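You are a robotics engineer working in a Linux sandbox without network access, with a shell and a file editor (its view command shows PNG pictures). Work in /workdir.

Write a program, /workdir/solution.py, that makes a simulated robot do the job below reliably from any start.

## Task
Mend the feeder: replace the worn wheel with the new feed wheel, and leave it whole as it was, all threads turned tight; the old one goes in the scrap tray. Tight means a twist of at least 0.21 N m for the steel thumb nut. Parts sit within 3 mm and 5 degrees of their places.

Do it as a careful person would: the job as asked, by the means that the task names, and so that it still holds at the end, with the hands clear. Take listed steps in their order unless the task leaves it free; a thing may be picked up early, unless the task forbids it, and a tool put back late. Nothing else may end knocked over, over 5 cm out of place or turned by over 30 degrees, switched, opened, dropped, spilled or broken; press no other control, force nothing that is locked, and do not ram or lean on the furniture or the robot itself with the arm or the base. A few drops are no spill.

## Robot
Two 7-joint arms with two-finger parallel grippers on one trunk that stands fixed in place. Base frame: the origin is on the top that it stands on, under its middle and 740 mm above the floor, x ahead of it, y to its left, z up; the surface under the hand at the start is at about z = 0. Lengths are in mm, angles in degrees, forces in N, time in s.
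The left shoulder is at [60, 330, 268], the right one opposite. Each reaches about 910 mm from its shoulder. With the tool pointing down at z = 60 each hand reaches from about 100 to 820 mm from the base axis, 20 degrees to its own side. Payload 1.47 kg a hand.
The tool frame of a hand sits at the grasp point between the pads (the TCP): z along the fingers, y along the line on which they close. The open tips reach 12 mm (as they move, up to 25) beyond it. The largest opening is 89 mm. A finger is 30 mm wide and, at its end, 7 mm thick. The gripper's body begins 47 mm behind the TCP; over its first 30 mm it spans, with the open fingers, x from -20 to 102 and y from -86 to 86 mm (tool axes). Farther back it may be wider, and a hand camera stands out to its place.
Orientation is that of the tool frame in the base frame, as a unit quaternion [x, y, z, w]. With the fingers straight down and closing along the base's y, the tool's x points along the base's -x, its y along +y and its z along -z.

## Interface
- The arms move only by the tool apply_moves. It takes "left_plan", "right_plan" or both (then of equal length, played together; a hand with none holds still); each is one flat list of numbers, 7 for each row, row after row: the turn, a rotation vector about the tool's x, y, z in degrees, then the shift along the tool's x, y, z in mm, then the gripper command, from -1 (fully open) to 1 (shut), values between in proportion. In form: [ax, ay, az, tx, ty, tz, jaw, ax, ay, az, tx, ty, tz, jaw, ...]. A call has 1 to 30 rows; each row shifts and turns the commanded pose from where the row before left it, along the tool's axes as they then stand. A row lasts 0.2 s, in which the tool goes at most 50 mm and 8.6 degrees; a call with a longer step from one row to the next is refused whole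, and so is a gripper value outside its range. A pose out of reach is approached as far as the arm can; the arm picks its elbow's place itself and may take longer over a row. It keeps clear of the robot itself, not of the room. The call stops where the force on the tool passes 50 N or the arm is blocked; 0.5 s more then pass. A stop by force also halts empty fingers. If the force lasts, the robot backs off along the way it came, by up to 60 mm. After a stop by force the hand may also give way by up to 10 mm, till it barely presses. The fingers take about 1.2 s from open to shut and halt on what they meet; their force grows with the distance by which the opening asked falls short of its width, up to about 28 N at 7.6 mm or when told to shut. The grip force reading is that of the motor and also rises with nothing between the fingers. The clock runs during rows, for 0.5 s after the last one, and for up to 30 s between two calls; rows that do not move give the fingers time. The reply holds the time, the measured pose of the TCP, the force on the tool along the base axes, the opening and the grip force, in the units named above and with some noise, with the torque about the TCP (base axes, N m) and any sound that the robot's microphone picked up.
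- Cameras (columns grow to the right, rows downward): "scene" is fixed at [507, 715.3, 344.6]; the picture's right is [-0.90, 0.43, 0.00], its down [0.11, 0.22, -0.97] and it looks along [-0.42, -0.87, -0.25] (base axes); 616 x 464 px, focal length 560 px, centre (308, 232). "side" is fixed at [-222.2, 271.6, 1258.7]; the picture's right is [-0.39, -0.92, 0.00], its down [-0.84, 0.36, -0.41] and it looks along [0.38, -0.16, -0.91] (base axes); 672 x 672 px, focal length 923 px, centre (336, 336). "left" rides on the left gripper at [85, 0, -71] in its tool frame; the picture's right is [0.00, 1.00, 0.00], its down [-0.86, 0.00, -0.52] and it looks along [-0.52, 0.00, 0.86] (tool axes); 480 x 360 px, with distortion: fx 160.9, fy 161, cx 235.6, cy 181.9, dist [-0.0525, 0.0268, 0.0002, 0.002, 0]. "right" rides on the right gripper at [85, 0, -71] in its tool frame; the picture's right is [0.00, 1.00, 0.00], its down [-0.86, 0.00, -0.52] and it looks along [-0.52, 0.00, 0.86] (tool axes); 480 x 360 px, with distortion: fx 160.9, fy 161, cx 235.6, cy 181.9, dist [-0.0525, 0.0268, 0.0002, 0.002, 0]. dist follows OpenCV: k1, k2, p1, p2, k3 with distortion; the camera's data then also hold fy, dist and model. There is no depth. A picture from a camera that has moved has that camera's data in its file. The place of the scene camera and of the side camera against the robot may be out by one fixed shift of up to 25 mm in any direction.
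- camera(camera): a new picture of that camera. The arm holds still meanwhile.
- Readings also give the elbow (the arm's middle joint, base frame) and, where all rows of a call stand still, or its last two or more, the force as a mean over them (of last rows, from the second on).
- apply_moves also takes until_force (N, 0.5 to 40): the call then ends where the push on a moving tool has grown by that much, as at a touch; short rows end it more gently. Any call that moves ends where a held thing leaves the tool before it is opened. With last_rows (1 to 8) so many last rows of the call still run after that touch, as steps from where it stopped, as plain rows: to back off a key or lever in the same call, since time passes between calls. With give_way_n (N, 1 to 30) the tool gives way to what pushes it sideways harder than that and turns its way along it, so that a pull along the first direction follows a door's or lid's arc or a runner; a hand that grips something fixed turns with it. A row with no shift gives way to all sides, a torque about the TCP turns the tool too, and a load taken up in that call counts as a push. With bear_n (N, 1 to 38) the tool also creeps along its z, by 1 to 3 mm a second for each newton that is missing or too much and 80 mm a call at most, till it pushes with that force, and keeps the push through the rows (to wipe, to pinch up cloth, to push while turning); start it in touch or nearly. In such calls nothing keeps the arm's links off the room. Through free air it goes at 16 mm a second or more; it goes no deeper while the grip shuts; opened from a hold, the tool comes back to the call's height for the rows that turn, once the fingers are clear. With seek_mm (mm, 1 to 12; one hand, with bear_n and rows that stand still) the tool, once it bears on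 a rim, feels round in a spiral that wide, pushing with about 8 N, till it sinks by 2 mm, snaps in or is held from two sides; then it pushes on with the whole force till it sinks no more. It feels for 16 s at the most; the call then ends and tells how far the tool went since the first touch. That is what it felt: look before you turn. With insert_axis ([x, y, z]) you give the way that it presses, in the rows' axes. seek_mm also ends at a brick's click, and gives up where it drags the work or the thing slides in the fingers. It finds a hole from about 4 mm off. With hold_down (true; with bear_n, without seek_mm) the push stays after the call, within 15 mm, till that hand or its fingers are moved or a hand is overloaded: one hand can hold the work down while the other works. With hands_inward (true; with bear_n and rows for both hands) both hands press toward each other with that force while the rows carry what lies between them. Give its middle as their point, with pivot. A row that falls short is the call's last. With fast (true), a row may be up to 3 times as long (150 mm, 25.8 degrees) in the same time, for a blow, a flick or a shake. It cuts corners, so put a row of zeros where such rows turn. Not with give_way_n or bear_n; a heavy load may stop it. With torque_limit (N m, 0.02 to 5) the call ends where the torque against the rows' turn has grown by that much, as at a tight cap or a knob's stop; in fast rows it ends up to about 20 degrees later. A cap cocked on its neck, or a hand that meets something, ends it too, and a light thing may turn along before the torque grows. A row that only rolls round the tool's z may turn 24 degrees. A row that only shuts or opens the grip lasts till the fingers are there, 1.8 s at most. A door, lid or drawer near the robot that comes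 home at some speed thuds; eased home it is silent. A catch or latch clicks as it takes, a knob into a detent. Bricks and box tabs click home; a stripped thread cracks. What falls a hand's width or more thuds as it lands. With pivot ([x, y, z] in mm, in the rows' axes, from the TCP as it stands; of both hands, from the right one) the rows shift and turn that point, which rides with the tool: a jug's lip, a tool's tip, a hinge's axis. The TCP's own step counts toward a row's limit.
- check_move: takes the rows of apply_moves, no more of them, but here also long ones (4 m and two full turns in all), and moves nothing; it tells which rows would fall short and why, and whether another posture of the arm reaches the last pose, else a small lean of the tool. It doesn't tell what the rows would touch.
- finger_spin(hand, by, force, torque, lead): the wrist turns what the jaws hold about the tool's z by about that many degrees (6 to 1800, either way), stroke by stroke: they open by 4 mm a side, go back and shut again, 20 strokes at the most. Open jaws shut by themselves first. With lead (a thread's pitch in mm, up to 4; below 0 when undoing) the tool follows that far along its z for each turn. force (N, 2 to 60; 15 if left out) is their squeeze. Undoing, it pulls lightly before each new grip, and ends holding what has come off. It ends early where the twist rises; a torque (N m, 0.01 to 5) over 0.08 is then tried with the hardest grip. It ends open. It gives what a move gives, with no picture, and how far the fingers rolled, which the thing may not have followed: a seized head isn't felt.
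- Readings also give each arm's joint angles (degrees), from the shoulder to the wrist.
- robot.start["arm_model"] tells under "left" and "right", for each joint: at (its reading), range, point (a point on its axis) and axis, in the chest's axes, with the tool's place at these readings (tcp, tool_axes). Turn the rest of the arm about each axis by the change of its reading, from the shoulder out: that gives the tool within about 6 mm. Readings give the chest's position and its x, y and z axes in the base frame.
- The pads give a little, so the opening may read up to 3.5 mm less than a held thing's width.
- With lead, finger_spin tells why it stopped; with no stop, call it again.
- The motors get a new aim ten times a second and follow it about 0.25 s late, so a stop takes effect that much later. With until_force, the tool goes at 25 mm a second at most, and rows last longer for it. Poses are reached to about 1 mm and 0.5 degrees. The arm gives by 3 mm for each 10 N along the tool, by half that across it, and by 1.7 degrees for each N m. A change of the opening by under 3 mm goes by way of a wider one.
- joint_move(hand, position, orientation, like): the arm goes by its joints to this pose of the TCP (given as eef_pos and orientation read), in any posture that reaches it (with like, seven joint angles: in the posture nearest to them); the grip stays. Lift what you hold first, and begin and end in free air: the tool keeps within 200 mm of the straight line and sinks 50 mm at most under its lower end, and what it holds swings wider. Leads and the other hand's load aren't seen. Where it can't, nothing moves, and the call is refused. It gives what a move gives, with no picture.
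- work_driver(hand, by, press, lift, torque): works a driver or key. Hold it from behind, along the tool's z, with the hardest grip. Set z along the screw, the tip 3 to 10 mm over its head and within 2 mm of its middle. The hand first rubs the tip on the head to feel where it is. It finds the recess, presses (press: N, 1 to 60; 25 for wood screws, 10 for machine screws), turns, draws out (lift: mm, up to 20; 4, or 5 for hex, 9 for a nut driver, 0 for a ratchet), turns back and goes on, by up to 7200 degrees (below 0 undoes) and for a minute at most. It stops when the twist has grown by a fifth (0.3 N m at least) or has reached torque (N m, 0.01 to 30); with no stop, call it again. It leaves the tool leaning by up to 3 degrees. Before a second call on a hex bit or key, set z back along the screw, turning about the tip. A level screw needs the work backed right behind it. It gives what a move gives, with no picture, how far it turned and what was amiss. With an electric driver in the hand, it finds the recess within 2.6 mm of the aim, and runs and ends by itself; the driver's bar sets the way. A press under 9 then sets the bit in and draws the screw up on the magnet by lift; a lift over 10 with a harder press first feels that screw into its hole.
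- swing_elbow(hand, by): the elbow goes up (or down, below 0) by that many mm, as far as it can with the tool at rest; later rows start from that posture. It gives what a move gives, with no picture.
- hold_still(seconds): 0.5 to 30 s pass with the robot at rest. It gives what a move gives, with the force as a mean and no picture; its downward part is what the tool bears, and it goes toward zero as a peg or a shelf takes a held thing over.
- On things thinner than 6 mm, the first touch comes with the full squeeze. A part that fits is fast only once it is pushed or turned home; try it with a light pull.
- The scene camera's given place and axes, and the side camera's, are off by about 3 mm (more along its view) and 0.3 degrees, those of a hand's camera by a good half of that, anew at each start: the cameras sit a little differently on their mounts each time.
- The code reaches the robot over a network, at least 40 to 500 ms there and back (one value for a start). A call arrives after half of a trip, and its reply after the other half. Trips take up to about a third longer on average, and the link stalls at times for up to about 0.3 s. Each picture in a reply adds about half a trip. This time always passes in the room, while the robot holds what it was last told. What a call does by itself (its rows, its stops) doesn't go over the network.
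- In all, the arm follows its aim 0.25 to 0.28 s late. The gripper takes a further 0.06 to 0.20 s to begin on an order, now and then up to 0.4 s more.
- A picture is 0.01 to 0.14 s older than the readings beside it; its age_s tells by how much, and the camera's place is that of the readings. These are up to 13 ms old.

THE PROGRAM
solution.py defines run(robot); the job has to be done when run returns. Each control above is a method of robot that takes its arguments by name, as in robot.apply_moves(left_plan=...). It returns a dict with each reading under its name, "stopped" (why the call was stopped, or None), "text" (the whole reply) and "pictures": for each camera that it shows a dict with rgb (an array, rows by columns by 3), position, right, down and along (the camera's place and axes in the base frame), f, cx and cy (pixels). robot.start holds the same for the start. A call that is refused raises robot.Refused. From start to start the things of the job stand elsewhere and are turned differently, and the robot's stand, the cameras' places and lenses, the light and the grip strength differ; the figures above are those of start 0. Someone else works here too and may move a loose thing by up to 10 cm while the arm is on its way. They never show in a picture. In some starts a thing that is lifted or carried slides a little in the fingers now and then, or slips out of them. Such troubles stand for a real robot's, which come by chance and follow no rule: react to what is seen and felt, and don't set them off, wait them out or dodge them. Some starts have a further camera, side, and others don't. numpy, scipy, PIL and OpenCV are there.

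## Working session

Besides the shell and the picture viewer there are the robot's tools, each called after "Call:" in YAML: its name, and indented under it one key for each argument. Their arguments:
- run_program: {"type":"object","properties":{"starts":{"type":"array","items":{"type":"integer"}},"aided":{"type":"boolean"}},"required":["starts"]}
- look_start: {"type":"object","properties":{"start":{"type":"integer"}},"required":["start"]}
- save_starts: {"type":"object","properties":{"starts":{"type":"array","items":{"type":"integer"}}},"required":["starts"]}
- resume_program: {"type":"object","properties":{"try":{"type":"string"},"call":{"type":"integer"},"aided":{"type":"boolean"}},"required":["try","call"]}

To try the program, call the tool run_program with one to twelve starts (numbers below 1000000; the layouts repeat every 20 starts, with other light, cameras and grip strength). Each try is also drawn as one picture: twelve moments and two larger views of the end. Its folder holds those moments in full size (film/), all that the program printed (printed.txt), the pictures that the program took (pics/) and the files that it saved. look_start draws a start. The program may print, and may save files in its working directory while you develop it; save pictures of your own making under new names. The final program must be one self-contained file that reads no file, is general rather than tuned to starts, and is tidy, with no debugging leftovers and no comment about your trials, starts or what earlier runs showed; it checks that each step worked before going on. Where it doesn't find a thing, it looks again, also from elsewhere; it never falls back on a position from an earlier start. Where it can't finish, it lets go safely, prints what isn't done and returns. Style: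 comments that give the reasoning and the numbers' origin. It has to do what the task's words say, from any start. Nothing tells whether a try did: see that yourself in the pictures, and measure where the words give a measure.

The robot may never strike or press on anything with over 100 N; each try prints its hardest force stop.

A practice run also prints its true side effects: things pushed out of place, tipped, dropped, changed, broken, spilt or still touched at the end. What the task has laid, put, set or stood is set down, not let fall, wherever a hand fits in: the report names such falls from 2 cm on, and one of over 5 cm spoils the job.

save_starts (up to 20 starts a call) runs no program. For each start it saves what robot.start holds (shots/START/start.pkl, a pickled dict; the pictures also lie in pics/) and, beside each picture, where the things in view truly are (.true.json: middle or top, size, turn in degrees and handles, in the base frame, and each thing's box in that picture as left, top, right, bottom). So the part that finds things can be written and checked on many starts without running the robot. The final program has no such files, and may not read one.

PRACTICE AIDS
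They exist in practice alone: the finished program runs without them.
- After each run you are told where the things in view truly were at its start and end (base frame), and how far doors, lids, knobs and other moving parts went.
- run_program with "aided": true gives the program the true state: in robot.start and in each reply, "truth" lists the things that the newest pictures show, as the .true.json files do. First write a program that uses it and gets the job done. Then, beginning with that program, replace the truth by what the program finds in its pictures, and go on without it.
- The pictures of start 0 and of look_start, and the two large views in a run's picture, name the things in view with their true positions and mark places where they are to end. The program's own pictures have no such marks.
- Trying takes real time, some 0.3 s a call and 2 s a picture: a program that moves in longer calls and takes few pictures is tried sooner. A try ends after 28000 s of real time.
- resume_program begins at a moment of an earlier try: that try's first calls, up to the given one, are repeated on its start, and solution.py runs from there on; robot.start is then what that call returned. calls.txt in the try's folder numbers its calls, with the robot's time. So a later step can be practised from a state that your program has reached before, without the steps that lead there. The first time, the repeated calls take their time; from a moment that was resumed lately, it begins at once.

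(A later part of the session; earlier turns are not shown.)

```bash
cd /workdir && cat src/c_arm.py && sed -n 1,330p src/d_job.py
```

```text
# ---------------------------------------------------------------------------------------- moving

TRAVEL_Z = 170.      # a carried part then passes over the cover's handle by 25 mm
OVERVIEW_Z = LEAFLET_TOP + 55
WRIST_SWING = 120.   # the wrist's free roll either way from "camera away from the shoulder"
LEANS = (-30., 58.)  # beyond these the camera or the wrist comes too near the table
CAMERA_SWING = 130.  # how far the camera stands out from the tool's axis
FINGER_GAP = 3.5     # between the fingertips and what the gripped part stands on


def fingertip(opening):
    """How far the tips reach beyond the TCP; the fingers swing on links, so it varies."""
    return np.interp(opening, (0, 22, 40, 52, 60, 70, 89), (24.3, 25.4, 24.3, 22.7, 21.2, 18.8, 12.4))


def hand_points(opening):
    """Points on the skin of the hand, in the tool's frame: fingers, links, camera and wrist."""
    tip = fingertip(opening)
    corners = np.array([(0, tip), (8, tip), (12, 0), (22, -22), (42, -47), (42, -77)])
    finger = np.vstack([np.linspace(a, b, 6, endpoint=False) for a, b in zip(corners, corners[1:])])
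    points = [(x, side * (opening / 2 + out), z) for side in (-1, 1) for x in range(-15, 16, 5) for out, z in finger]
    body = at_height(grid(np.arange(-20, 103, 6.1), np.arange(-24, 25, 6)), -44).reshape(-1, 3)
    return np.vstack([points, body, *(at_height(ring(r, 72), z) for r, z in ((50, -77), (55, -160), (130, -246)))])


def over(hand, z):
    """The pose at height z on the hand's way down to a pose, or up from it. The way is upright,
    except that fingers which point back toward the arm's column come in along themselves."""
    way = hand.axes[:, 2] if hand.lean < -5 else np.array([0, 0, 1])
    return hand.moved(way * (z - hand.z) / way[2])


class Arm:
    def __init__(self, robot, side):
        self.robot, self.side = robot, side
        self.shoulder = np.array([60., 330. if side == 'left' else -330.])
        self.reading = robot.start
        self.jaw = -1.
        self.load_width = None   # while something is being carried

    def read(self, name):
        return np.array(self.reading[f'{self.side}_{name}'], float)

    @property
    def pose(self):
        return Pose(self.read('eef_pos'), axes=Rotation.from_quat(self.read('orientation')).as_matrix())

    @property
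    def width(self):
        return self.read('gripper_width')

    def outward(self, place):
        """The yaw at which the wrist is in the middle of its range."""
        return bearing(place[:2] - self.shoulder)

    def twist(self, hand):
        return wrap(hand.yaw - self.outward(hand.place))

    def rows(self, poses):
        steps = [start.inverse() @ end for start, end in zip(poses, poses[1:])]
        return [[*Rotation.from_matrix(step.axes).as_rotvec(degrees=True), *step.place, self.jaw] for step in steps]

    def way(self, goal, via, step, turn=8.):
        """Poses from the measured one by way of some places to a goal. The wrist's twist changes
        evenly on the way, so it never passes the end of its range."""
        start = self.pose
        chain = np.vstack([start.place, *via, goal.place])
        run = np.r_[0, np.cumsum(np.linalg.norm(np.diff(chain, axis=0), axis=1) + 1e-6)]
        attitudes = [(self.twist(hand), hand.lean, bearing(-hand.axes[2, :0:-1])) for hand in (start, goal)]
        count = max(1, int(np.ceil(run[-1] / step)))
        while True:
            places = np.c_[tuple(np.interp(np.linspace(0, run[-1], count + 1), run, axis) for axis in chain.T)]
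            poses = [hand_pose(place, self.outward(place) + twist, lean, bank)
                     for place, (twist, lean, bank) in zip(places, np.linspace(*attitudes, count + 1))]
            if np.linalg.norm(np.array(self.rows(poses))[:, :3], axis=1).max() <= turn:
                return poses
            count += 1

    def straight(self, place, step):
        """Rows that shift the tool to a place without turning it."""
        way = self.pose.inverse()(place)
        count = max(1, int(np.ceil(np.linalg.norm(way) / step)))
        return [[0, 0, 0, *(way / count), self.jaw]] * count

    def roll(self, angle, step=24., sink=0.):
        """Rows that turn the tool about its own axis, clockwise from above, and sink as they go."""
        count = max(1, int(np.ceil(abs(angle) / step)))
        return [[0, 0, angle / count, 0, 0, sink / count, self.jaw]] * count

    def plan(self, rows):
        return {f'{self.side}_plan': [float(v) for row in rows for v in row]}

    def play(self, rows, **guard):
        """Run rows; returns why they were stopped, or None."""
        for first in range(0, len(rows), 30):
            self.reading = self.robot.apply_moves(**self.plan(rows[first:first + 30]), **guard)
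            stopped = self.reading['stopped']
            # The width of a nut varies by 2 mm as the pads settle between its knurls.
            if self.load_width and (self.width < self.load_width - 4 or 'left the tool' in str(stopped)):
                raise Mishap('the part slipped in the fingers')
            if stopped:
                break
        return stopped

    def check_arrival(self, place, stopped=None):
        # A move that falls short is not reported as stopped, so the place is checked too.
        if stopped or np.linalg.norm(self.pose.place - place) > 10:
            raise Mishap(f'the {self.side} arm did not get to {np.round(place)}: {stopped or "it fell short"}')

    def move(self, goal, via=()):
        """Go through free air."""
        self.check_arrival(goal.place, self.play(self.rows(self.way(goal, via, 25. if self.load_width else 40.))))

    def settle(self, goal):
        """Go to a pose, and work off what friction in the joints leaves beyond their 0.7 mm of play."""
        for _ in range(4):
            now = self.pose
            if apart(goal.place, now.place) < .7 and abs(goal.z - now.z) < 1 and abs(wrap(goal.yaw - now.yaw)) < 1:
                break
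            self.move(goal)

    def feel(self, z, force, step=2.):
        """Go up or down to z, or till the hand meets something; returns whether it did.

        The arm stops a quarter second late, which at 10 mm/s adds some 8 N. Friction in the joints
        may feel like a touch, so a touch counts only when a second try gets no farther.
        """
        for _ in range(8):
            before, goal = self.pose.z, over(self.pose, z).place
            if not self.play(self.straight(goal, step), until_force=force):
                self.check_arrival(goal)
                return False
            if abs(self.pose.z - before) < 1.:
                break
            step = min(step, 1.) if abs(self.pose.z - z) < 25 else step
        return True

    def seek(self, width):
        """Let the arm feel round in a spiral till the held part sinks onto its pin."""
        self.play([[0] * 6 + [self.jaw]] * 3, bear_n=6, seek_mm=width)

    def set_opening(self, opening):
        """The fingers go to this opening during the next move."""
        self.jaw = 1 - 2 * opening / 89

    def jaws(self, opening):
        """Move the fingers alone, and wait for them; 0 is the hardest grip."""
        self.load_width = None
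        self.set_opening(opening)
        self.play([[0] * 6 + [self.jaw]])

    def clear_of_robot(self, xy):
        """The nearest place at which hand and load stay clear of the arm's column and of the mast."""
        for post in (self.shoulder, np.zeros(2)):
            xy = post + (xy[:2] - post) * max(1., 185 / apart(xy, post))
        return xy

    def route(self, goal):
        """The places by which the hand goes up, and across at the height of a pose or above."""
        start = self.pose
        line = np.linspace(start.place[:2], goal.place[:2], 9)
        detour = map(self.clear_of_robot, line[1:-1]) if apart(line[0], line[-1]) > 90 else ()
        return at_height([line[0], *detour, line[-1]], max(TRAVEL_Z, start.z, goal.z))

    def rise(self):
        if self.pose.z < TRAVEL_Z - 5:
            self.move(over(self.pose, TRAVEL_Z))

    def travel(self, goal):
        """Go to a pose at the travelling height or above, and turn the hand on the way across."""
        self.rise()
        route = self.route(goal)
        self.move(goal.putting((0, 0, 0), route[-1]), route)
        if route[-1, 2] > goal.z + 5:
            self.move(goal)

    def reaches(self, goal):
        """Whether the arm can travel to over a pose and come down to it."""
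        above = over(goal, TRAVEL_Z)
        rows = self.rows(self.way(above, self.route(above), 60., 20.) + [goal])
        return len(rows) <= 30 and 'fall short' not in self.robot.check_move(**self.plan(rows))['text']

    def unfold(self, goal, posture):
        """Go by the joints to a pose high up, in the posture nearest to these joint angles."""
        # A joint move swings the camera round and may sink by 50 mm, so the hand first goes up
        # and is drawn in, away from the wall.
        away = self.pose.place[:2] - self.shoulder
        for xy in self.pose.place[:2], self.shoulder + away * np.clip(np.hypot(*away), 230, 320) / np.hypot(*away):
            self.play(self.straight([*xy, max(goal.z, self.pose.z)], 40))
        self.reading = self.robot.joint_move(hand=self.side, position=goal.place.tolist(), like=list(posture),
                                             orientation=Rotation.from_matrix(goal.axes).as_quat().tolist())
        self.check_arrival(goal.place)


# ------------------------------------------------------------------------------------- the table

class Table:
    """A map of where the mat has been seen, from which follows how high things stand."""
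    CELL, CORNER = 2.5, np.array([-250., -550.])

    def __init__(self):
        self.cells = self.CORNER + self.CELL * grid(np.arange(380), np.arange(530))
        self.bare = np.zeros(self.cells.shape[:2], bool)

    def index(self, points):
        cell = np.round((points[..., :2] - self.CORNER) / self.CELL).astype(int)
        return tuple(np.moveaxis(np.clip(cell, 0, np.array(self.bare.shape) - 1), -1, 0))

    def note(self, view):
        sharp = apart(self.cells, view.place) < 2 * view.place[2]
        self.bare |= sharp & coloured(view.colours(at_height(self.cells, 0)), 'mat')

    def swollen(self, heights, margin):
        size = 2 * round(margin / self.CELL) + 1
        return cv2.dilate(heights, cv2.getStructuringElement(cv2.MORPH_ELLIPSE, (size, size)))

    def known(self, pieces):
        """The height of the highest of some pieces in each cell."""
        heights = np.zeros(self.bare.shape, np.float32)
        for piece in sorted(pieces, key=lambda points: points[:, 2].max()):
            hull = cv2.convexHull(np.stack(self.index(piece)[::-1], -1).astype(np.int32))
            cv2.fillConvexPoly(heights, hull, float(piece[:, 2].max()))
        return heights

    def clear(self, points, heights):
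        return np.all(points[:, 2] > heights[self.index(points)] + 1)

    def unknown(self, pieces):
        """Where neither the mat nor one of the pieces was seen stands something else, such as the
        leaflet. It is taken to rise twice as steeply as that does, which is 1.4 mm for each mm."""
        explained = self.bare | (self.swollen(self.known(pieces), 12) > 0)
        return np.float32(np.clip(3 * (self.CELL * distance_transform_edt(~explained) - 3), 0, LEAFLET_TOP))


# --------------------------------------------------------------------------------------- the job

def upright_lean(part, hold):
    """The lean of the hand at which a part held like this stands most nearly upright."""
    axis = hold.axes[:, 2]
    middle = np.mean(LEANS)
    # The collar and the wheels are the same either way up.
    period = 360 if part.is_nut or part.is_cover else 180
    return np.clip(middle + wrap(np.degrees(np.arctan2(axis[0], -axis[2])) - middle, period), *LEANS)


def off_upright(part, pose):
    return pose.tilt if part.is_nut or part.is_cover else min(pose.tilt, 180 - pose.tilt)


def setting_down(part, hold, place, yaw):
    """The hand's pose when the held part, or else a fingertip, has come down on a place."""
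    hand = hand_pose((0, 0, 0), yaw, upright_lean(part, hold))
    tips = hand([(x, 0, fingertip(part.width)) for x in (-15, 15)])
    lowest = min(part.lowest(hand @ hold), tips[:, 2].min() - 2)
    return hand.moved(place - at_height(hand(hold(part.middle)), lowest))


def grip_on(part, pose, yaw, lean=0., gap=FINGER_GAP):
    """The hand's pose with a part between its pads and the fingertips a gap above what it is on.
    For the cover, the hand's attitude is given in the cover's frame and the pads take the handle."""
    contact, floor = (part.solid[1].mean(0), part.top) if part.is_cover else (pose(part.middle), part.lowest(pose))
    # When the hand leans, a corner of the 30 mm wide pads is their lowest point. The contact comes
    # as near to the pads' middle line as it can while 4 mm from their end, or equally far from both.
    rise, sin, cos = contact[2] - floor - gap, max(abs(np.sin(np.radians(lean))), 1e-3), np.cos(np.radians(lean))
    across = min(15, max((rise - 4 * cos) / sin, rise / (sin + cos)))
    on_pad = (np.sign(lean) * (across - 15), 0, fingertip(part.width) - (rise - across * sin) / cos)
    hand = hand_pose(contact, yaw, lean).putting(on_pad, contact)
    return pose @ hand if part.is_cover else hand


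def fits_feeder(part, hold):
    """Whether a part that is held like this can go on the feeder. Round the shaft the fingers have
    room only along the wire, so the hex has to lie square in the hand."""
    pose = hand_pose((0, 0, 0), -90 * part.is_cover) @ hold
    return off_upright(part, pose) < 3.5 and abs(wrap(pose.yaw, part.period)) < 7


class Job:
    def __init__(self, robot):
        self.robot = robot
        self.arm = Arm(robot, 'left')
        self.table = Table()
        self.mount = np.zeros(6)
        self.feeder = self.tray = None
        self.parts = feeder_parts()
        *self.nuts, self.cover, self.collar, self.worn, self.wheel = self.parts

    def seat(self, part):
        return self.feeder @ Pose(part.seat)

    def pieces(self, but=None):
        """All that is known to stand on the table, perhaps leaving out one part."""
        solids = [(self.feeder, FEEDER), (self.tray, TRAY)]
        solids += [(p.pose, p.solid) for p in self.parts if p is not but and p.placed]
        return ROBOT + [pose(piece) for pose, solid in solids for piece in solid]

    # ---- looking

    def look(self):
        view = View(self.robot.camera(camera='left')['pictures']['left'], self.mount)
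        self.table.note(view)
        return view

    def lookout(self, xy, z, twist):
        """A pose to look from, moved as far as needed to keep off the robot and the wall."""
        xy = self.arm.clear_of_robot(np.array([min(xy[0], WALL_X - CAMERA_SWING - 10), xy[1]], float))
        return hand_pose([*xy, z], self.arm.outward(xy) + twist)

    def look_from(self, xy, z, twist):
        self.arm.travel(self.lookout(xy, z, twist))
        return self.look()

    def views_round(self, place, z):
        """Slanting pictures of a place from all sides; from high up where the leaflet may be near."""
        arm, table, points = self.arm, self.table, hand_points(89)
        arm.rise()
        for twist in -110, -40, 40, 110:
            xy = hand_pose(place, arm.outward(place) + twist)((40, 0, 0))
            hand, heights = self.lookout(xy, z, twist), table.swollen(table.unknown(self.pieces()), 20)
            if not all(table.clear(pose(points), heights) for pose in arm.way(hand, arm.route(hand), 40.)):
                hand = self.lookout(xy, OVERVIEW_Z, twist)
            if arm.reaches(hand):
                arm.travel(hand)
                yield self.look()

    def overviews(self):
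        """Pictures from high up, from one place after another, that together show the whole table."""
        for x, y, twist in ((290, 100, 45), (230, 200, -52), (300, -120, 20), (260, 420, -20),
                            (380, 100, -90), (200, 30, 100)):
            yield self.look_from((x, y), OVERVIEW_Z, twist)

    def see(self, part, view, reach):
        """Note where a part stands on the mat, if this picture shows it within reach of where it was."""
        near = view.place if part.pose is None else part.pose.place
        if part.is_cover:
            pose = spot_cover(view, part, 0, near)
        else:
            # The two nuts look alike, so one that stands where the other was left is the other.
            twins = [p.pose.place for p in self.nuts if p is not part and part.is_nut and p.state == 'loose']
            pose = next((pose for pose in spot_round(view, part, 0, near, reach)
                         if all(apart(pose.place, twin) > 10 for twin in twins)), None)
        if pose is not None:
            yaw = 0 if part.pose is None else part.pose.yaw
            part.state, part.pose = 'loose', Pose(pose.place, yaw + wrap(pose.yaw - yaw, part.period))
        return pose is not None

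    def see_tray(self, view):
        """Note where the tray stands; returns whether this picture shows all of it."""
        pose, whole = spot_tray(view) or (None, False)
        if whole or self.tray is None:
            self.tray = pose
        return whole

    def find_tray(self):
        if not any(self.see_tray(self.look_from(self.tray.place, OVERVIEW_Z, twist)) for twist in (60, -60)) \
                and not any(map(self.see_tray, self.overviews())):
            raise Mishap('the scrap tray is nowhere to be seen')

    def survey(self):
        """Find the feeder, the new wheel and the tray, and how the camera sits on the hand."""
        views, pose = [], None
        self.arm.set_opening(89)
        for view in self.overviews():
            views.append(view)
            self.see(self.wheel, view, 450)
            self.see_tray(view)
            pose = pose or spot_cover(view, self.cover, self.cover.seat[2], view.place)
            if len(views) > 1 and pose and self.wheel.pose and self.tray:
                break
        else:
            raise Mishap('the feeder, the new wheel or the tray is nowhere to be seen')
        # The camera's place is given only to 2 mm, and the fits have half a millimetre of play.
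        # Its error turns with the hand while the cover stays, so views from all round part the two.
        self.arm.set_opening(50)
        for twist in (-110, 0, 110):
            hand = hand_pose((0, 0, 0), self.arm.outward(pose.place) + twist)
            self.arm.travel(hand.putting((50, 0, 0), at_height(pose.place, TRAVEL_Z)))
            views.append(self.look())
        pose, found, mount = fit_edges(views[:2] + views[-3:], self.cover, pose, (5, 5, 0, 0, 0, 2), True)
        if found < .4:
            raise Mishap('the views of the cover do not agree')
        self.feeder, self.mount = Pose(at_height(pose.place, 0), pose.yaw), mount
        for part in self.parts:
            if part.state == 'mounted':
                part.pose = self.seat(part)

    def likeliest_pose(self, part, views, ruled_out):
        """The score and pose with which a fallen part fits some pictures best."""
        table, pieces = self.table, self.pieces()
        look_alikes = [other.pose(other.points) for other in self.parts if other.radius == part.radius and other.placed]
        look_alikes += [self.feeder(ROLLER_COLLAR), *ruled_out]
        if part.is_nut:
            look_alikes.append(self.cover.pose(self.cover.solid[1]))
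        search = Search(part, views, look_alikes)
        # It rests on the mat or on something known, which leaves out the leaflet's drawings.
        heights, size = table.known(pieces), min(part.radius, 30)
        low, high = -table.swollen(-heights, size), table.swollen(heights, size)
        cells = np.flatnonzero((table.unknown(pieces) < 4 * size) & (low < 120))[::3]
        zs = np.linspace(low.flat[cells] + 5, np.minimum(high.flat[cells], 120) + size, 8).ravel()
        places = at_height(np.tile(table.cells.reshape(-1, 2)[cells], (8, 1)), zs)
        score, pose = search.anyhow(np.resize(places, (len(places) // 1000 + 1, 1000, 3)))
        # Seen from above, a slight tilt hardly shows. So unless a pose that leans on something fits
        # clearly better, the part is taken to rest on a level floor.
        middle = pose(part.middle)
        floors = [z for z in np.unique(heights[apart(table.cells, middle) < size]) if abs(part.lowest(pose) - z) < 10]
        fits = [search.resting(middle, floor, pitch) for floor, pitch in product(floors, part.rests)]
        print('SEARCH', round(score, 2), round(pose.tilt), [(round(s, 2), round(p.tilt), round(part.lowest(p))) for s, p in fits])
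        return max([(score - .08, pose), *fits], key=lambda fit: fit[0])

    def locate(self, part):
        """Look for a part that may have fallen anywhere and in any attitude: round where it was
        last, then from high up, and each time closely at what looks most like it."""
        self.arm.set_opening(89)
        place, overviews, finds = part.pose.place, [], []
        for _ in range(6):
            ruled_out = [pose(part.points) for _, pose, _ in finds]
            views = list(self.views_round(place, TRAVEL_Z + 70 * part.is_cover))
            if len(views) > 1:
                score, pose = self.likeliest_pose(part, views, ruled_out)
                print('LOCATE', part.name, pose(part.middle), round(pose.tilt), round(bearing(pose.axes[:, 2])), round(score, 2))
                if score > .3 and apart(pose.place, place) > 70:
                    place = pose.place
                    continue
                finds.append((score, pose, views))
                # Other things score up to 0.45, and so may the part itself if it is half hidden.
                if score > .5:
                    break
            overviews = overviews or list(self.overviews())
            place = self.likeliest_pose(part, overviews, [pose(part.points) for _, pose, _ in finds])[1].place
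        score, pose, views = max(finds, key=lambda find: find[0], default=(0, None, None))
        if score < .3:
            raise Mishap(f'the {part.name} is nowhere to be seen')
        self.take_stock(part, pose, views)

    def take_stock(self, part, pose, views):
        """Tell from a part's pose what state it is in."""
        middle, seat = pose(part.middle), self.seat(part)
        part.state, part.pose = 'astray', pose
        if min(pose.tilt, 180 - pose.tilt) > (6 if part.is_cover else 15):
            return
        upright = Pose((0, 0, 0), pose.yaw).putting(part.middle, middle)
        if apart(middle, seat.place) < 4 and (not part.is_cover or abs(wrap(pose.yaw - seat.yaw, 180)) < 4):
            part.state, part.pose = 'mounted', seat.moved((0, 0, max(0, upright.z - seat.z)))
            # Too many turns only bring on the pull that tells when the nut is off.
            part.turns = min((upright.z - seat.z) / THREAD_PITCH + 1.5, THREAD_TURNS)
        elif abs(upright.z) < 1:
            any(self.see(part, view, 60) for view in views)

    # ---- finding room for the hand

    def choose(self, options, part, opening):
        """Of some poses of the hand, each with a cost, the best that has room and that the arm
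        reaches, or None."""
        table, hand, ranked = self.table, hand_points(opening), []
        self.arm.rise()
        heights = np.maximum(table.known(self.pieces(part)), table.unknown(self.pieces()))
        margins = {0: 20, 2.5: 5, 5: 3, 12: 1.5, 22: 0}   # each with what it costs to have no more
        maps = [table.swollen(heights, margin) for margin in margins]
        for cost, pose in options:
            twist = abs(self.arm.twist(pose))
            if twist < WRIST_SWING + 10:
                points = np.vstack([over(pose, pose.z + up)(hand) for up in (0, 20, 50)[:3 if pose.lean < -5 else 1]])
                prices = [price for top, price in zip(maps, margins.values()) if table.clear(points, top)]
                ranked += [(cost + twist / 60 + min(prices), pose)] if prices else []
        return next((pose for _, pose in sorted(ranked, key=lambda option: option[0])[:150]
                     if self.arm.reaches(pose)), None)

    def yaws_round(self, pose, first):
        """Yaws all round for a grip. Close by its column the arm reaches only straight outward."""
        return *(first + np.arange(0, 360, 15)), self.arm.outward(pose.place)

    def neat_grips(self, part):
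        """The ways to take a loose part, with a cost for each that leaves more to do."""
        yaws = (-90, 90) if part.is_cover else self.yaws_round(part.pose, part.pose.yaw)
        for yaw, lean in product(yaws, (0, -15, -30, 30)):
            hand = grip_on(part, part.pose, yaw, lean)
            yield abs(lean) / 5 + 8 * (not fits_feeder(part, hand.inverse() @ part.pose)), hand

    def any_grips(self, part):
        """The ways to take a part that lies anyhow, down to those with a mere corner of the pads."""
        pose = part.pose
        # The pads meet a tilted part squarely only when they close at right angles to its tilt.
        yaws = (-90, 90) if part.is_cover else self.yaws_round(pose, bearing(pose.axes[:, 2]))
        height = part.solid[1][:, 2].max() if part.is_cover else np.ptp(pose(part.points)[:, 2])
        for yaw, lean, gap, aside in product(yaws, (0, -15, -30, 15, 30, 45, LEANS[1]),
                                             np.linspace(2.5, height / 2 + .5, 3), (0, -9, 9)):
            if aside and abs(lean) > 15:
                continue
            hand = grip_on(part, pose, yaw, lean, gap) @ Pose((aside, 0, 0))
            hold = hand.inverse() @ pose
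            after = setting_down(part, hold, np.zeros(3), 0) @ hold
            askance = 20 * abs(hold.axes[1, 2])
            righting = off_upright(part, after) / 6 + part.lowest(after) / 4
            # A little chance keeps a grip that has failed from being tried again and again.
            yield abs(lean) / 30 + 8 * gap / height + abs(aside) / 3 + askance + righting + np.random.rand(), hand

    def parking_places(self, part):
        """Places on the bare mat with room for a part and the fingers round it, nearest first."""
        table, cells, pieces = self.table, self.table.cells, self.pieces()
        room = table.CELL * distance_transform_edt((table.known(pieces) == 0) & (table.unknown(pieces) < 5))
        reach = apart(cells, self.arm.shoulder)
        # Within 210 mm of its column the arm can't point straight down at the table, and beyond
        # the feeder's motor stands the leaflet.
        good = (room > part.radius + (10 if part.is_cover else 32)) & (reach > 210) & (reach < 560) \
            & (apart(cells, (0, 0)) > 200) & (cells[..., 0] > 60) & (cells[..., 0] < self.feeder.place[0] + 130)
        # The hand has yet to get at the tray and at the new wheel.
        good &= apart(cells, self.tray.place) > 110 + part.radius
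        if self.wheel.state == 'loose':
            good &= apart(cells, self.wheel.pose.place) > 75 + part.radius
        places = at_height(cells[::6, ::6][good[::6, ::6]], 0)
        return places[np.argsort(apart(places, self.feeder.place))][:30]

    # ---- picking up and setting down

    def reach_round(self, part, grip):
        """From above, bring the open fingers down round a part."""
        clear = over(grip, grip.z + part.pose(part.points)[:, 2].max() - part.lowest(part.pose) + 5)
        self.arm.settle(clear)
        if not self.arm.feel(grip.z, 7, 3):
            self.arm.settle(grip)
        elif part.state == 'mounted' or self.arm.pose.z > grip.z + 8:
            part.state = 'lost'
            raise Mishap(f'the fingers met something beside the {part.name}')
        else:
            part.state = 'astray'   # it does not lie as it seemed to, but it is between the pads
            self.arm.move(over(self.arm.pose, self.arm.pose.z + 2))

    def squarely_held(self, part):
        # The pads give by up to 3.5 mm, and they sink between a nut's knurls.
        return -4.5 < self.arm.width - part.width < 3

    def close_on(self, part):
        """Shut the fingers on a part, and note how it lies in them."""
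        arm = self.arm
        arm.jaws(0)
        if not (arm.width > 8 if part.state == 'astray' else self.squarely_held(part)):
            part.state = 'lost'
            raise Mishap(f'the fingers did not close on the {part.name}')
        part.hold = arm.pose.inverse() @ part.pose
        # Along the line on which they close, the fingers draw what they grip to their middle.
        part.hold.place[1] -= part.hold(part.solid[-1].mean(0))[1]

    def carry(self, part):
        part.state = 'askew' if part.state == 'astray' else 'held'
        self.arm.load_width = self.arm.width

    def take(self, part, grip, free_z):
        """Grip a part, and lift it gently till its lowest point is at a height where it is free."""
        arm = self.arm
        self.reach_round(part, grip)
        self.close_on(part)
        self.carry(part)
        if arm.feel(grip.z + max(free_z - part.lowest(part.pose), 12), 12, 4):
            arm.feel(grip.z, 4)
            arm.jaws(part.opening)
            part.state = 'lost'
            raise Mishap(f'the {part.name} sticks')

    def still_there(self, part, planned):
        """Look whether a loose part stands where it did; if not, its state tells what to do next."""
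        if self.see(part, self.look(), 160):
            return apart(part.pose.place, planned.place) < 9
        part.state = 'lost'
        self.locate(part)
```

```bash
cd /workdir && sed -n 330,700p src/d_job.py; cat src/z_dbg.py src/z_drop.py
```

```text
        self.locate(part)
        if part.state == 'loose' and apart(part.pose.place, planned.place) < 5:
            part.state = 'astray'   # it can't be made out from over its grip, so it is taken unseen
        return False

    def pick_up(self, part):
        """Take a part that stands on the mat. Someone may move it, so it is looked at twice on the
        way, and the hand stays empty if the grip has to be chosen anew."""
        arm, planned = self.arm, part.pose
        grip = self.choose(self.neat_grips(part), part, part.opening)
        if grip is None:
            return self.rescue(part)
        arm.set_opening(part.opening)
        arm.travel(over(grip, TRAVEL_Z))
        if self.still_there(part, planned) and abs(wrap(part.pose.yaw - planned.yaw)) < 6:
            yaw = part.pose.yaw   # from lower down a wheel's bore may be hidden
            arm.move(over(grip, grip.z + 50))
            if self.still_there(part, planned):
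                part.pose = Pose(part.pose.place, yaw)
                self.take(part, part.pose @ planned.inverse() @ grip, 0)

    def rescue(self, part):
        """Take a part that has gone astray, and lift it over all that it may lie on or against."""
        part.state, options = 'astray', list(self.any_grips(part))
        for opening in part.opening, part.width + 5:
            grip = self.choose(options, part, opening)
            if grip is not None:
                self.arm.set_opening(opening)
                self.arm.travel(over(grip, TRAVEL_Z))
                return self.take(part, grip, 120)
        part.state = 'lost'
        raise Mishap(f'the fingers have no room at the {part.name}')

    def carry_over(self, options, part):
        """Bring the held part over the best of some places; returns the hand's pose down there."""
        goal = self.choose(options, part, part.opening)
        if goal is None:
            raise Mishap(f'the hand has no room to set the {part.name} down')
        self.arm.travel(over(goal, TRAVEL_Z))
        return goal

    def set_down(self, part, goal):
        """From above, lower the held part till it bears, and let go."""
        arm, doubt = self.arm, 10 if part.state == 'held' else 22
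        # Something may have been put there meanwhile, so the last 32 mm, more than the tray's
        # height, are felt for.
        arm.move(over(goal, goal.z + 32))
        if not arm.feel(goal.z - doubt, 3.5, 2.5) or arm.pose.z > goal.z + doubt:
            self.table.bare &= apart(self.table.cells, goal(part.hold.place)) > part.radius
            raise Mishap(f'the {part.name} did not come to bear where it should')
        part.pose = arm.pose @ part.hold
        arm.jaws(part.opening)
        part.state = 'loose' if part.state == 'held' else 'lost'
        arm.rise()

    def park(self, part):
        """Set the held part down on a free piece of the mat, as upright as the hand can lean it."""
        options = []
        for (rank, place), twist in product(enumerate(self.parking_places(part)), range(-90, 91, 45)):
            hand = setting_down(part, part.hold, place, self.arm.outward(place) + twist)
            # The cover goes on only when held one way round, so the wrist has to allow that grip.
            next_twist = wrap((hand @ part.hold).yaw - 90 - self.arm.outward(place))
            options.append((rank / 6 + 10 * (part.is_cover and abs(next_twist) > 100), hand))
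        self.set_down(part, self.carry_over(options, part))
        if part.state == 'loose' and not self.see(part, self.look(), 60):
            part.state = 'lost'

    def bring(self, part, wanted):
        """Take a part from state to state till it is as wanted."""
        next_step = {'mounted': self.unscrew if part.is_nut else self.lift_off, 'loose': self.pick_up,
                     'astray': self.rescue, 'held': self.park, 'askew': self.park, 'lost': self.locate}
        for _ in range(20):
            if wanted():
                return
            next_step[part.state](part)
        raise Mishap(f'the {part.name} cannot be got to lie as it has to')

    # ---- taking the feeder apart

    def working_grip(self, part, pose):
        """The grip on the feeder: across the cover's handle, or along the wire at the shaft."""
        yaws = (-90,) if part.is_cover else (self.feeder.yaw, self.feeder.yaw + 180)
        return min((grip_on(part, pose, yaw) for yaw in yaws), key=lambda hand: abs(self.arm.twist(hand)))

    def lift_off(self, part):
        grip = self.working_grip(part, part.pose)
        self.arm.set_opening(part.opening)
        self.arm.travel(over(grip, TRAVEL_Z))
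        self.take(part, grip, STUD_TOP + 3)

    def grip_nut(self, nut, twist):
        """Take a new grip on a nut on its stud, with the wrist at this twist."""
        arm = self.arm
        grip = grip_on(nut, nut.pose, arm.outward(nut.pose.place) + twist)
        if np.linalg.norm(arm.pose.place - grip.place) < 8:
            arm.jaws(nut.width + 8)
            arm.play(arm.roll(arm.twist(arm.pose) - twist))
            arm.settle(grip)
        else:
            arm.set_opening(nut.opening)
            arm.travel(over(grip, TRAVEL_Z))
            self.reach_round(nut, grip)
        self.close_on(nut)

    def count_turns(self, nut, turns):
        nut.turns = np.clip(turns, 0, THREAD_TURNS + .5)
        nut.pose = self.seat(nut).moved((0, 0, THREAD_PITCH * nut.turns))

    def stroke(self, nut, direction):
        """Turn a nut by one swing of the wrist, down for direction 1 and up for -1. The fingers
        stay shut. Returns whether it went stiff."""
        arm, swing = self.arm, 2 * WRIST_SWING * direction
        self.grip_nut(nut, swing / 2)
        # A free nut takes next to no twist, and the reading's noise is 0.03 N m.
        stiff = arm.play(arm.roll(swing, sink=THREAD_PITCH * swing / 360), torque_limit=.15)
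        self.count_turns(nut, nut.turns + (arm.twist(arm.pose) - swing / 2) / 360)
        return bool(stiff)

    def unscrew(self, nut):
        arm = self.arm
        for _ in range(24):
            if self.stroke(nut, -1):
                # The pads slide over its knurls till they meet one squarely, which breaks it loose.
                arm.play(arm.roll(arm.twist(arm.pose) - WRIST_SWING, 12))
            # Near the thread's end a light pull after each stroke tells when it is off.
            if nut.turns > THREAD_TURNS - 1.6 and not arm.feel(arm.pose.z + 6, 3.5, 1) and self.squarely_held(nut):
                return self.carry(nut)
        raise Mishap(f'the {nut.name} does not come off')

    def take_off(self, part):
        self.bring(part, lambda: part.state == 'loose')

    def in_tray(self, pose):
        return np.all(np.abs(self.tray.inverse()(pose.place)) < (*np.array(TRAY_SIZE) / 2 - 10, TRAY_RIM + 10))

    def scrap(self, part):
        arm = self.arm
        try:
            self.bring(part, lambda: part.state == 'held')
        except Mishap:
            # Having fallen into a corner of the tray, it leaves no room for the fingers and may stay.
            if not self.in_hand() and self.in_tray(part.pose):
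                return
            raise
        for _ in range(5):
            planned = self.tray
            shifts, yaws = ((0, 0), (0, 20), (0, -20), (12, 0), (-12, 0)), planned.yaw + np.arange(0, 360, 30)
            options = [(np.hypot(*shift) / 12, setting_down(part, part.hold, planned((*shift, TRAY_FLOOR)), yaw))
                       for shift, yaw in product(shifts, yaws)]
            goal = self.carry_over(options, part)
            if not self.see_tray(self.look()):
                self.find_tray()
            if apart(self.tray.place, planned.place) < 8 and abs(wrap(self.tray.yaw - planned.yaw, 180)) < 8:
                break
        else:
            raise Mishap('the tray is not where it was seen')
        arm.travel(over(goal, TRAVEL_Z))
        self.set_down(part, goal)
        view = self.look()
        if not self.see_tray(view):
            self.find_tray()
        if not any(map(self.in_tray, spot_round(view, part, TRAY_FLOOR, part.pose.place, 60))):
            part.state = 'lost'
            self.locate(part)
            if not self.in_tray(part.pose):
                raise Mishap('the worn wheel does not lie in the tray')

    # ---- putting it together

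    def fetch(self, part):
        """Get a part into the hand, held as it has to go on the feeder."""
        self.bring(part, lambda: part.state == 'held' and fits_feeder(part, part.hold))

    def measure_in_hand(self, part):
        """See how the wheel or the cover lies in the fingers, since it may have slid on the way."""
        view = self.look()
        pose, found, _ = fit_edges([view], part, self.arm.pose @ part.hold, (3, 3, 3, 4, 4, 3 * part.is_cover))
        hold = self.arm.pose.inverse() @ (by_its_bore(view, part, pose) if part.is_wheel else pose)
        if found < .45 or not fits_feeder(part, hold):
            raise Mishap(f'the {part.name} has shifted in the fingers')
        part.hold = hold

    def lower_to_pin(self, part, yaw, pin_top):
        """From above, bring the held part over its seat, with its underside 3 mm over the pin."""
        goal = hand_pose((0, 0, 0), yaw).putting(part.hold.place, at_height(self.seat(part).place, pin_top + 3))
        self.arm.settle(over(goal, goal.z + 10))
        if not self.arm.feel(goal.z, 4):
            self.arm.settle(goal)

    def sits(self, part):
        """Whether a part is seen on its seat rather than above it, from one side or another."""
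        arm, seat = self.arm, self.seat(part)
        # A round part on its pin can be off only in height.
        doubt = (2, 2, 3, 2, 2, 2) if part.is_cover else (.3, .3, 5, 0, 0, 0)
        for twist in arm.twist(arm.pose), -60, 60:
            arm.travel(hand_pose(at_height(arm.pose.place, TRAVEL_Z), arm.outward(seat.place) + twist))
            view = self.look()
            pose, found, _ = max((fit_edges([view], part, seat.moved((0, 0, up)), doubt) for up in (0, 9, 18)),
                                 key=lambda fit: fit[1])
            print('CHECK', part.name, pose.place - seat.place, round(pose.tilt, 1), round(found, 2))
            # A miss leaves the cover at least 3 mm high, the wheel 17 and the collar 21.
            if found > .15 and pose.z - seat.z < (1.8 if part.is_cover else 3 if part.is_nut else 10):
                return True
        return False

    def put_on(self, part):
        arm, seat = self.arm, self.seat(part)
        self.fetch(part)
        grip = self.working_grip(part, seat)
        arm.travel(over(grip, TRAVEL_Z))
        yaw = grip.yaw
        if part is not self.collar:
            self.measure_in_hand(part)
            yaw += wrap(seat.yaw - (grip @ part.hold).yaw, part.period)
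        self.lower_to_pin(part, yaw, STUD_TOP if part.is_cover else SHAFT_TOP)
        home = seat.z + part.hold.z
        # A miss leaves the wheel on the hex, the collar on the shaft, and the cover on a stud or,
        # only 3 mm high, on a shaft. In the last case the studs already guide it.
        for _ in range(4):
            arm.feel(home - 6, 4)
            high = arm.pose.z - home
            if high < (1.8 if part.is_cover else 8):
                break
            arm.seek(4 if high > 6 else 1.5)
        if arm.pose.z - home > 8:
            raise Mishap(f'the {part.name} does not go on')
        arm.jaws(part.opening)
        part.state, part.pose = 'mounted', seat
        if not self.sits(part):
            part.state = 'lost'
            raise Mishap(f'the {part.name} does not sit')

    def start_thread(self, nut):
        """Set a nut on its stud and turn it till the thread has caught."""
        arm, stud = self.arm, self.seat(nut).place
        self.fetch(nut)
        yaw = arm.outward(stud) + WRIST_SWING
        arm.travel(hand_pose(at_height(stud, TRAVEL_Z), yaw))
        for _ in range(3):
            self.lower_to_pin(nut, yaw, STUD_TOP)
            # The nut goes over the stud's tip by only a millimetre; lower down it is beside the stud.
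            if not arm.feel(STUD_TOP - 5 + nut.hold.z, 3.5, 1):
                break
            arm.seek(4)
            arm.play(arm.roll(2 * WRIST_SWING), bear_n=3)
            if arm.feel(arm.pose.z + 5, 3.5, 1):
                nut.state, arm.load_width = 'mounted', None
                return self.count_turns(nut, THREAD_TURNS - 2 * WRIST_SWING / 360)
            arm.move(over(arm.pose, arm.pose.z + 10))
            arm.play(arm.roll(-2 * WRIST_SWING))
        raise Mishap(f'the {nut.name} does not catch on its thread')

    def screw_on(self, nut):
        if nut.state != 'mounted':
            self.start_thread(nut)
        for _ in range(16):
            # It may drag for a moment on the way; it is down only when the turns are made as well.
            if self.stroke(nut, 1) and nut.turns < 1.5:
                break
        print('TURNS', nut.turns)
        self.count_turns(nut, 0)
        self.arm.jaws(nut.opening)
        if not self.sits(nut):
            nut.state = 'lost'
            raise Mishap(f'the {nut.name} does not run down to the cover')

    def tighten(self, nut):
        """Roll the shut fingers on in small steps till the nut has borne enough.

        Friction alone gives about 0.1 N m; the twist peaks for some 20 degrees in every 45, where
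        the pads climb a knurl. Readings are noisy, so four in a row are averaged.
        """
        arm, twists = self.arm, []
        if nut.state != 'mounted':
            self.screw_on(nut)
        self.grip_nut(nut, WRIST_SWING / 2)
        for step in range(45):
            arm.play(arm.roll(3.5))
            twists.append(arm.read('wrist_torque')[2])
            borne = np.convolve(twists, np.ones(4) / 4).max()
            if step >= 26 and borne > TIGHT + .04:
                break
        print('TWISTS', np.round(twists, 2), borne)
        arm.jaws(nut.opening)
        arm.rise()
        if borne < TIGHT + .02:
            raise Mishap(f'the {nut.name} bore only {borne:.2f} N m')

    # ---- the whole

    def unfold(self):
        # With the elbow up and the wrist unwound, the left arm reaches the whole table.
        self.arm.unfold(hand_pose((290, 100, 350), 0), (45, -30, 0, 130, 0, 80, 45))

    def make_ready(self):
        # The tray may stand right beside the right arm's column. With that arm's elbow swung out
        # and its shoulder turned to the back, the left hand can still come down there.
        Arm(self.robot, 'right').unfold(hand_pose((350, -480, 350), -70), (60, -63, -45, 120, -42, 108, 89))
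        self.unfold()

    def in_hand(self):
        return next((part for part in self.parts if part.state in ('held', 'askew')), None)

    def recover(self):
        """After a mishap, learn whether the hand still holds its part, and get back into free air."""
        arm, part = self.arm, self.in_hand()
        if part:
            arm.jaws(0)
            if arm.width > 5:
                part.state, arm.load_width = 'askew', arm.width
            else:
                part.state, part.pose = 'lost', arm.pose @ part.hold
        elif arm.jaw > .99:
            arm.jaws(min(arm.width + 12, 89))
        if arm.pose.z < TRAVEL_Z - 5 and arm.feel(TRAVEL_Z, 12, 5) and arm.load_width:
            arm.jaws(part.opening)   # the part is caught on its pin
            part.state, part.pose = 'lost', arm.pose @ part.hold
        # A move may have fallen short because of the posture that the arm had worked itself into.
        self.unfold()

    def let_go(self):
        """Set down what is held, on a free place or else right below the hand."""
        arm, part = self.arm, self.in_hand()
        if part and not self.attempt(partial(self.park, part), 2) and self.in_hand():
            arm.load_width = None
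            arm.feel(20, 4, 5)
            arm.jaws(part.opening)
            part.state = 'lost'
        arm.rise()

    def steps(self):
        yield 'get the arms ready', self.make_ready
        yield 'find the feeder, the new wheel and the tray', self.survey
        for verb, step, parts in (('take off', self.take_off, (*self.nuts, self.cover, self.collar)),
                                  ('scrap', self.scrap, (self.worn,)),
                                  ('put on', self.put_on, (self.wheel, self.collar, self.cover)),
                                  ('screw on', self.screw_on, self.nuts),
                                  ('tighten', self.tighten, self.nuts)):
            for part in parts:
                yield f'{verb} the {part.name}', partial(step, part)

    def attempt(self, step, tries):
        for again in range(tries):
            try:
                if again:
                    self.recover()
                step()
                return True
            except (Mishap, self.robot.Refused) as trouble:
                print(f'Trouble: {trouble}.')
        return False


def run(robot):
    job = Job(robot)
    steps = list(job.steps())
    for number, (_, step) in enumerate(steps):
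        if not job.attempt(step, 6):
            job.attempt(job.recover, 1)
            job.attempt(job.let_go, 2)
            print('Not done: ' + '; '.join(name for name, _ in steps[number:]) + '.')
            return
    print('The feeder is mended.')


# ---- development wrapper
import pickle as _pk, sys as _sys, builtins as _bi, traceback as _tb
_LOG = open('log.txt', 'w')
_N = [0, 0., 0]
def _log(*a): _LOG.write(' '.join(map(str, a)) + '\n'); _LOG.flush()
def print(*a):
    _log('##', *a)
    if not str(a[0]).isupper(): _bi.print(f'[{_N[1]:.0f} #{_N[0]}]', *a)
def _where():
    f = _sys._getframe(2); n = []
    while f:
        if f.f_code.co_name not in ('play', '<lambda>', 'attempt', 'run', '_run', '<module>', '<genexpr>', 'call', '<listcomp>', 'bring') and f.f_globals is globals(): n.append(f.f_code.co_name)
        f = f.f_back
    return '>'.join(n[::-1])
class _Spy:
    def __init__(s, r): s.r = r; s.start = r.start; s.Refused = r.Refused; s.last = r.start
    def __getattr__(s, name):
        def call(**kw):
            _N[0] += 1
            try: r = getattr(s.r, name)(**kw)
            except s.r.Refused as e:
                _log(_N[0], _where(), name, 'REFUSED', e); raise
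            if name == 'camera':
                _N[2] += 1
                r2 = dict(r); l = s.last
                r2['pose'] = (np.array(l['left_eef_pos']), Rotation.from_quat(l['left_orientation']).as_matrix(), l['left_gripper_width']); r2['mount'] = _JOB[0].mount; r2['where'] = _where()
                _p = lambda q: q and (q.place, q.axes); r2['feeder'] = _p(_JOB[0].feeder); r2['tray'] = _p(_JOB[0].tray); r2['parts'] = [(p.state, _p(p.pose)) for p in _JOB[0].parts]
                _pk.dump(r2, open('p%03d.pkl' % _N[2], 'wb'))
                _log(_N[0], _where(), 'PIC', _N[2], [(t['name'][-6:], *map(int, t['centre']), int(t['yaw']), t['tilt']) for t in r.get('truth', []) if 'centre' in t and t['name'] not in ('leaflet', 'pinch roller')])
            elif name == 'check_move':
                if 'fall short' in r['text']: _log(_N[0], _where(), 'CHK', r['text'][26:110].replace('\n', ' '))
            else:
                s.last = r; _N[1] = r['time_s']; h = 'right' if 'right_plan' in kw or kw.get('hand') == 'right' else 'left'
                R = Rotation.from_quat(r[h + '_orientation']).as_matrix()
                extra = {k: r[k] for k in r if not k.startswith(('left_', 'right_', 'chest', 'left j', 'right j')) and k not in ('stopped', 'text', 'time_s', 'pictures', 'truth', 'arm_model', 'stops so far')}
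                _log(_N[0], f"[{r['time_s']:.1f}]", _where(), r[h + '_eef_pos'], 'h%.1f' % (bearing(R[:2, 1]) + 90), 'tl', (R[:2, 2] * 57.3).round(1), 'F', r[h + '_wrist_force'], 'Tz', r[h + '_wrist_torque'][2], 'w', r[h + '_gripper_width'], 'g', r[h + '_grasp_force'], ('STOP ' + r['stopped'][11:130]) if r['stopped'] else '', extra or '')
            return r
        return call
_JOB = []
_init = Job.__init__
def _init2(self, robot): _init(self, robot); _JOB.append(self)
Job.__init__ = _init2
_run = run
def run(robot):
    np.set_printoptions(precision=2, suppress=True, linewidth=250)
    try: _run(_Spy(robot))
    except Exception:
        _log(_tb.format_exc()); raise
    finally:
        j = _JOB[0]; _pk.dump(dict(bare=j.table.bare, mount=j.mount), open('end.pkl', 'wb'))


# ---- slips on purpose
import random as _r
_rng = _r.Random()
_CHANCE = .5
_S = dict(z=None, wait=None, left={})
_carry, _play = Job.carry, Arm.play
def _carry2(job, part):
    _carry(job, part)
    key = part.name, job.worn.placed and job.worn.pose.z > 20
    _S['z'] = None
    if part.state == 'held' and key not in _S['left']:
        _S['left'][key] = 1
        if _rng.random() < _CHANCE: _S.update(z=job.arm.pose.z + _rng.uniform(25, 40), wait=_rng.choice([0, 1, 2, 3, 4, 6, 8, 11, 14]), part=part)
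Job.carry = _carry2
def _play2(arm, rows, **guard):
    if _S['z'] is not None and arm.load_width:
        pose = arm.pose
        for k, row in enumerate(rows[:26]):
            pose = pose @ Pose(row[3:6], axes=Rotation.from_rotvec(row[:3], degrees=True).as_matrix())
            if pose.z > _S['z']: _S['z'] = -100
            if _S['z'] == -100:
                _S['wait'] -= 1
                if _S['wait'] < 0:
                    _S['z'] = None
                    rows = [list(r) for r in rows[:k + 6]]
                    rows += [[0] * 6 + [1.] for _ in range(k + 9 - len(rows))]
                    for r in rows[k:k + 3]: r[6] = 1 - 2 * (arm.load_width + 8) / 89
                    print('DROP', _S['part'].name, _JOB[0].feeder.inverse()(pose.place))
                    _play(arm, rows)
                    raise Mishap('the part slipped in the fingers')
    return _play(arm, rows, **guard)
Arm.play = _play2
```

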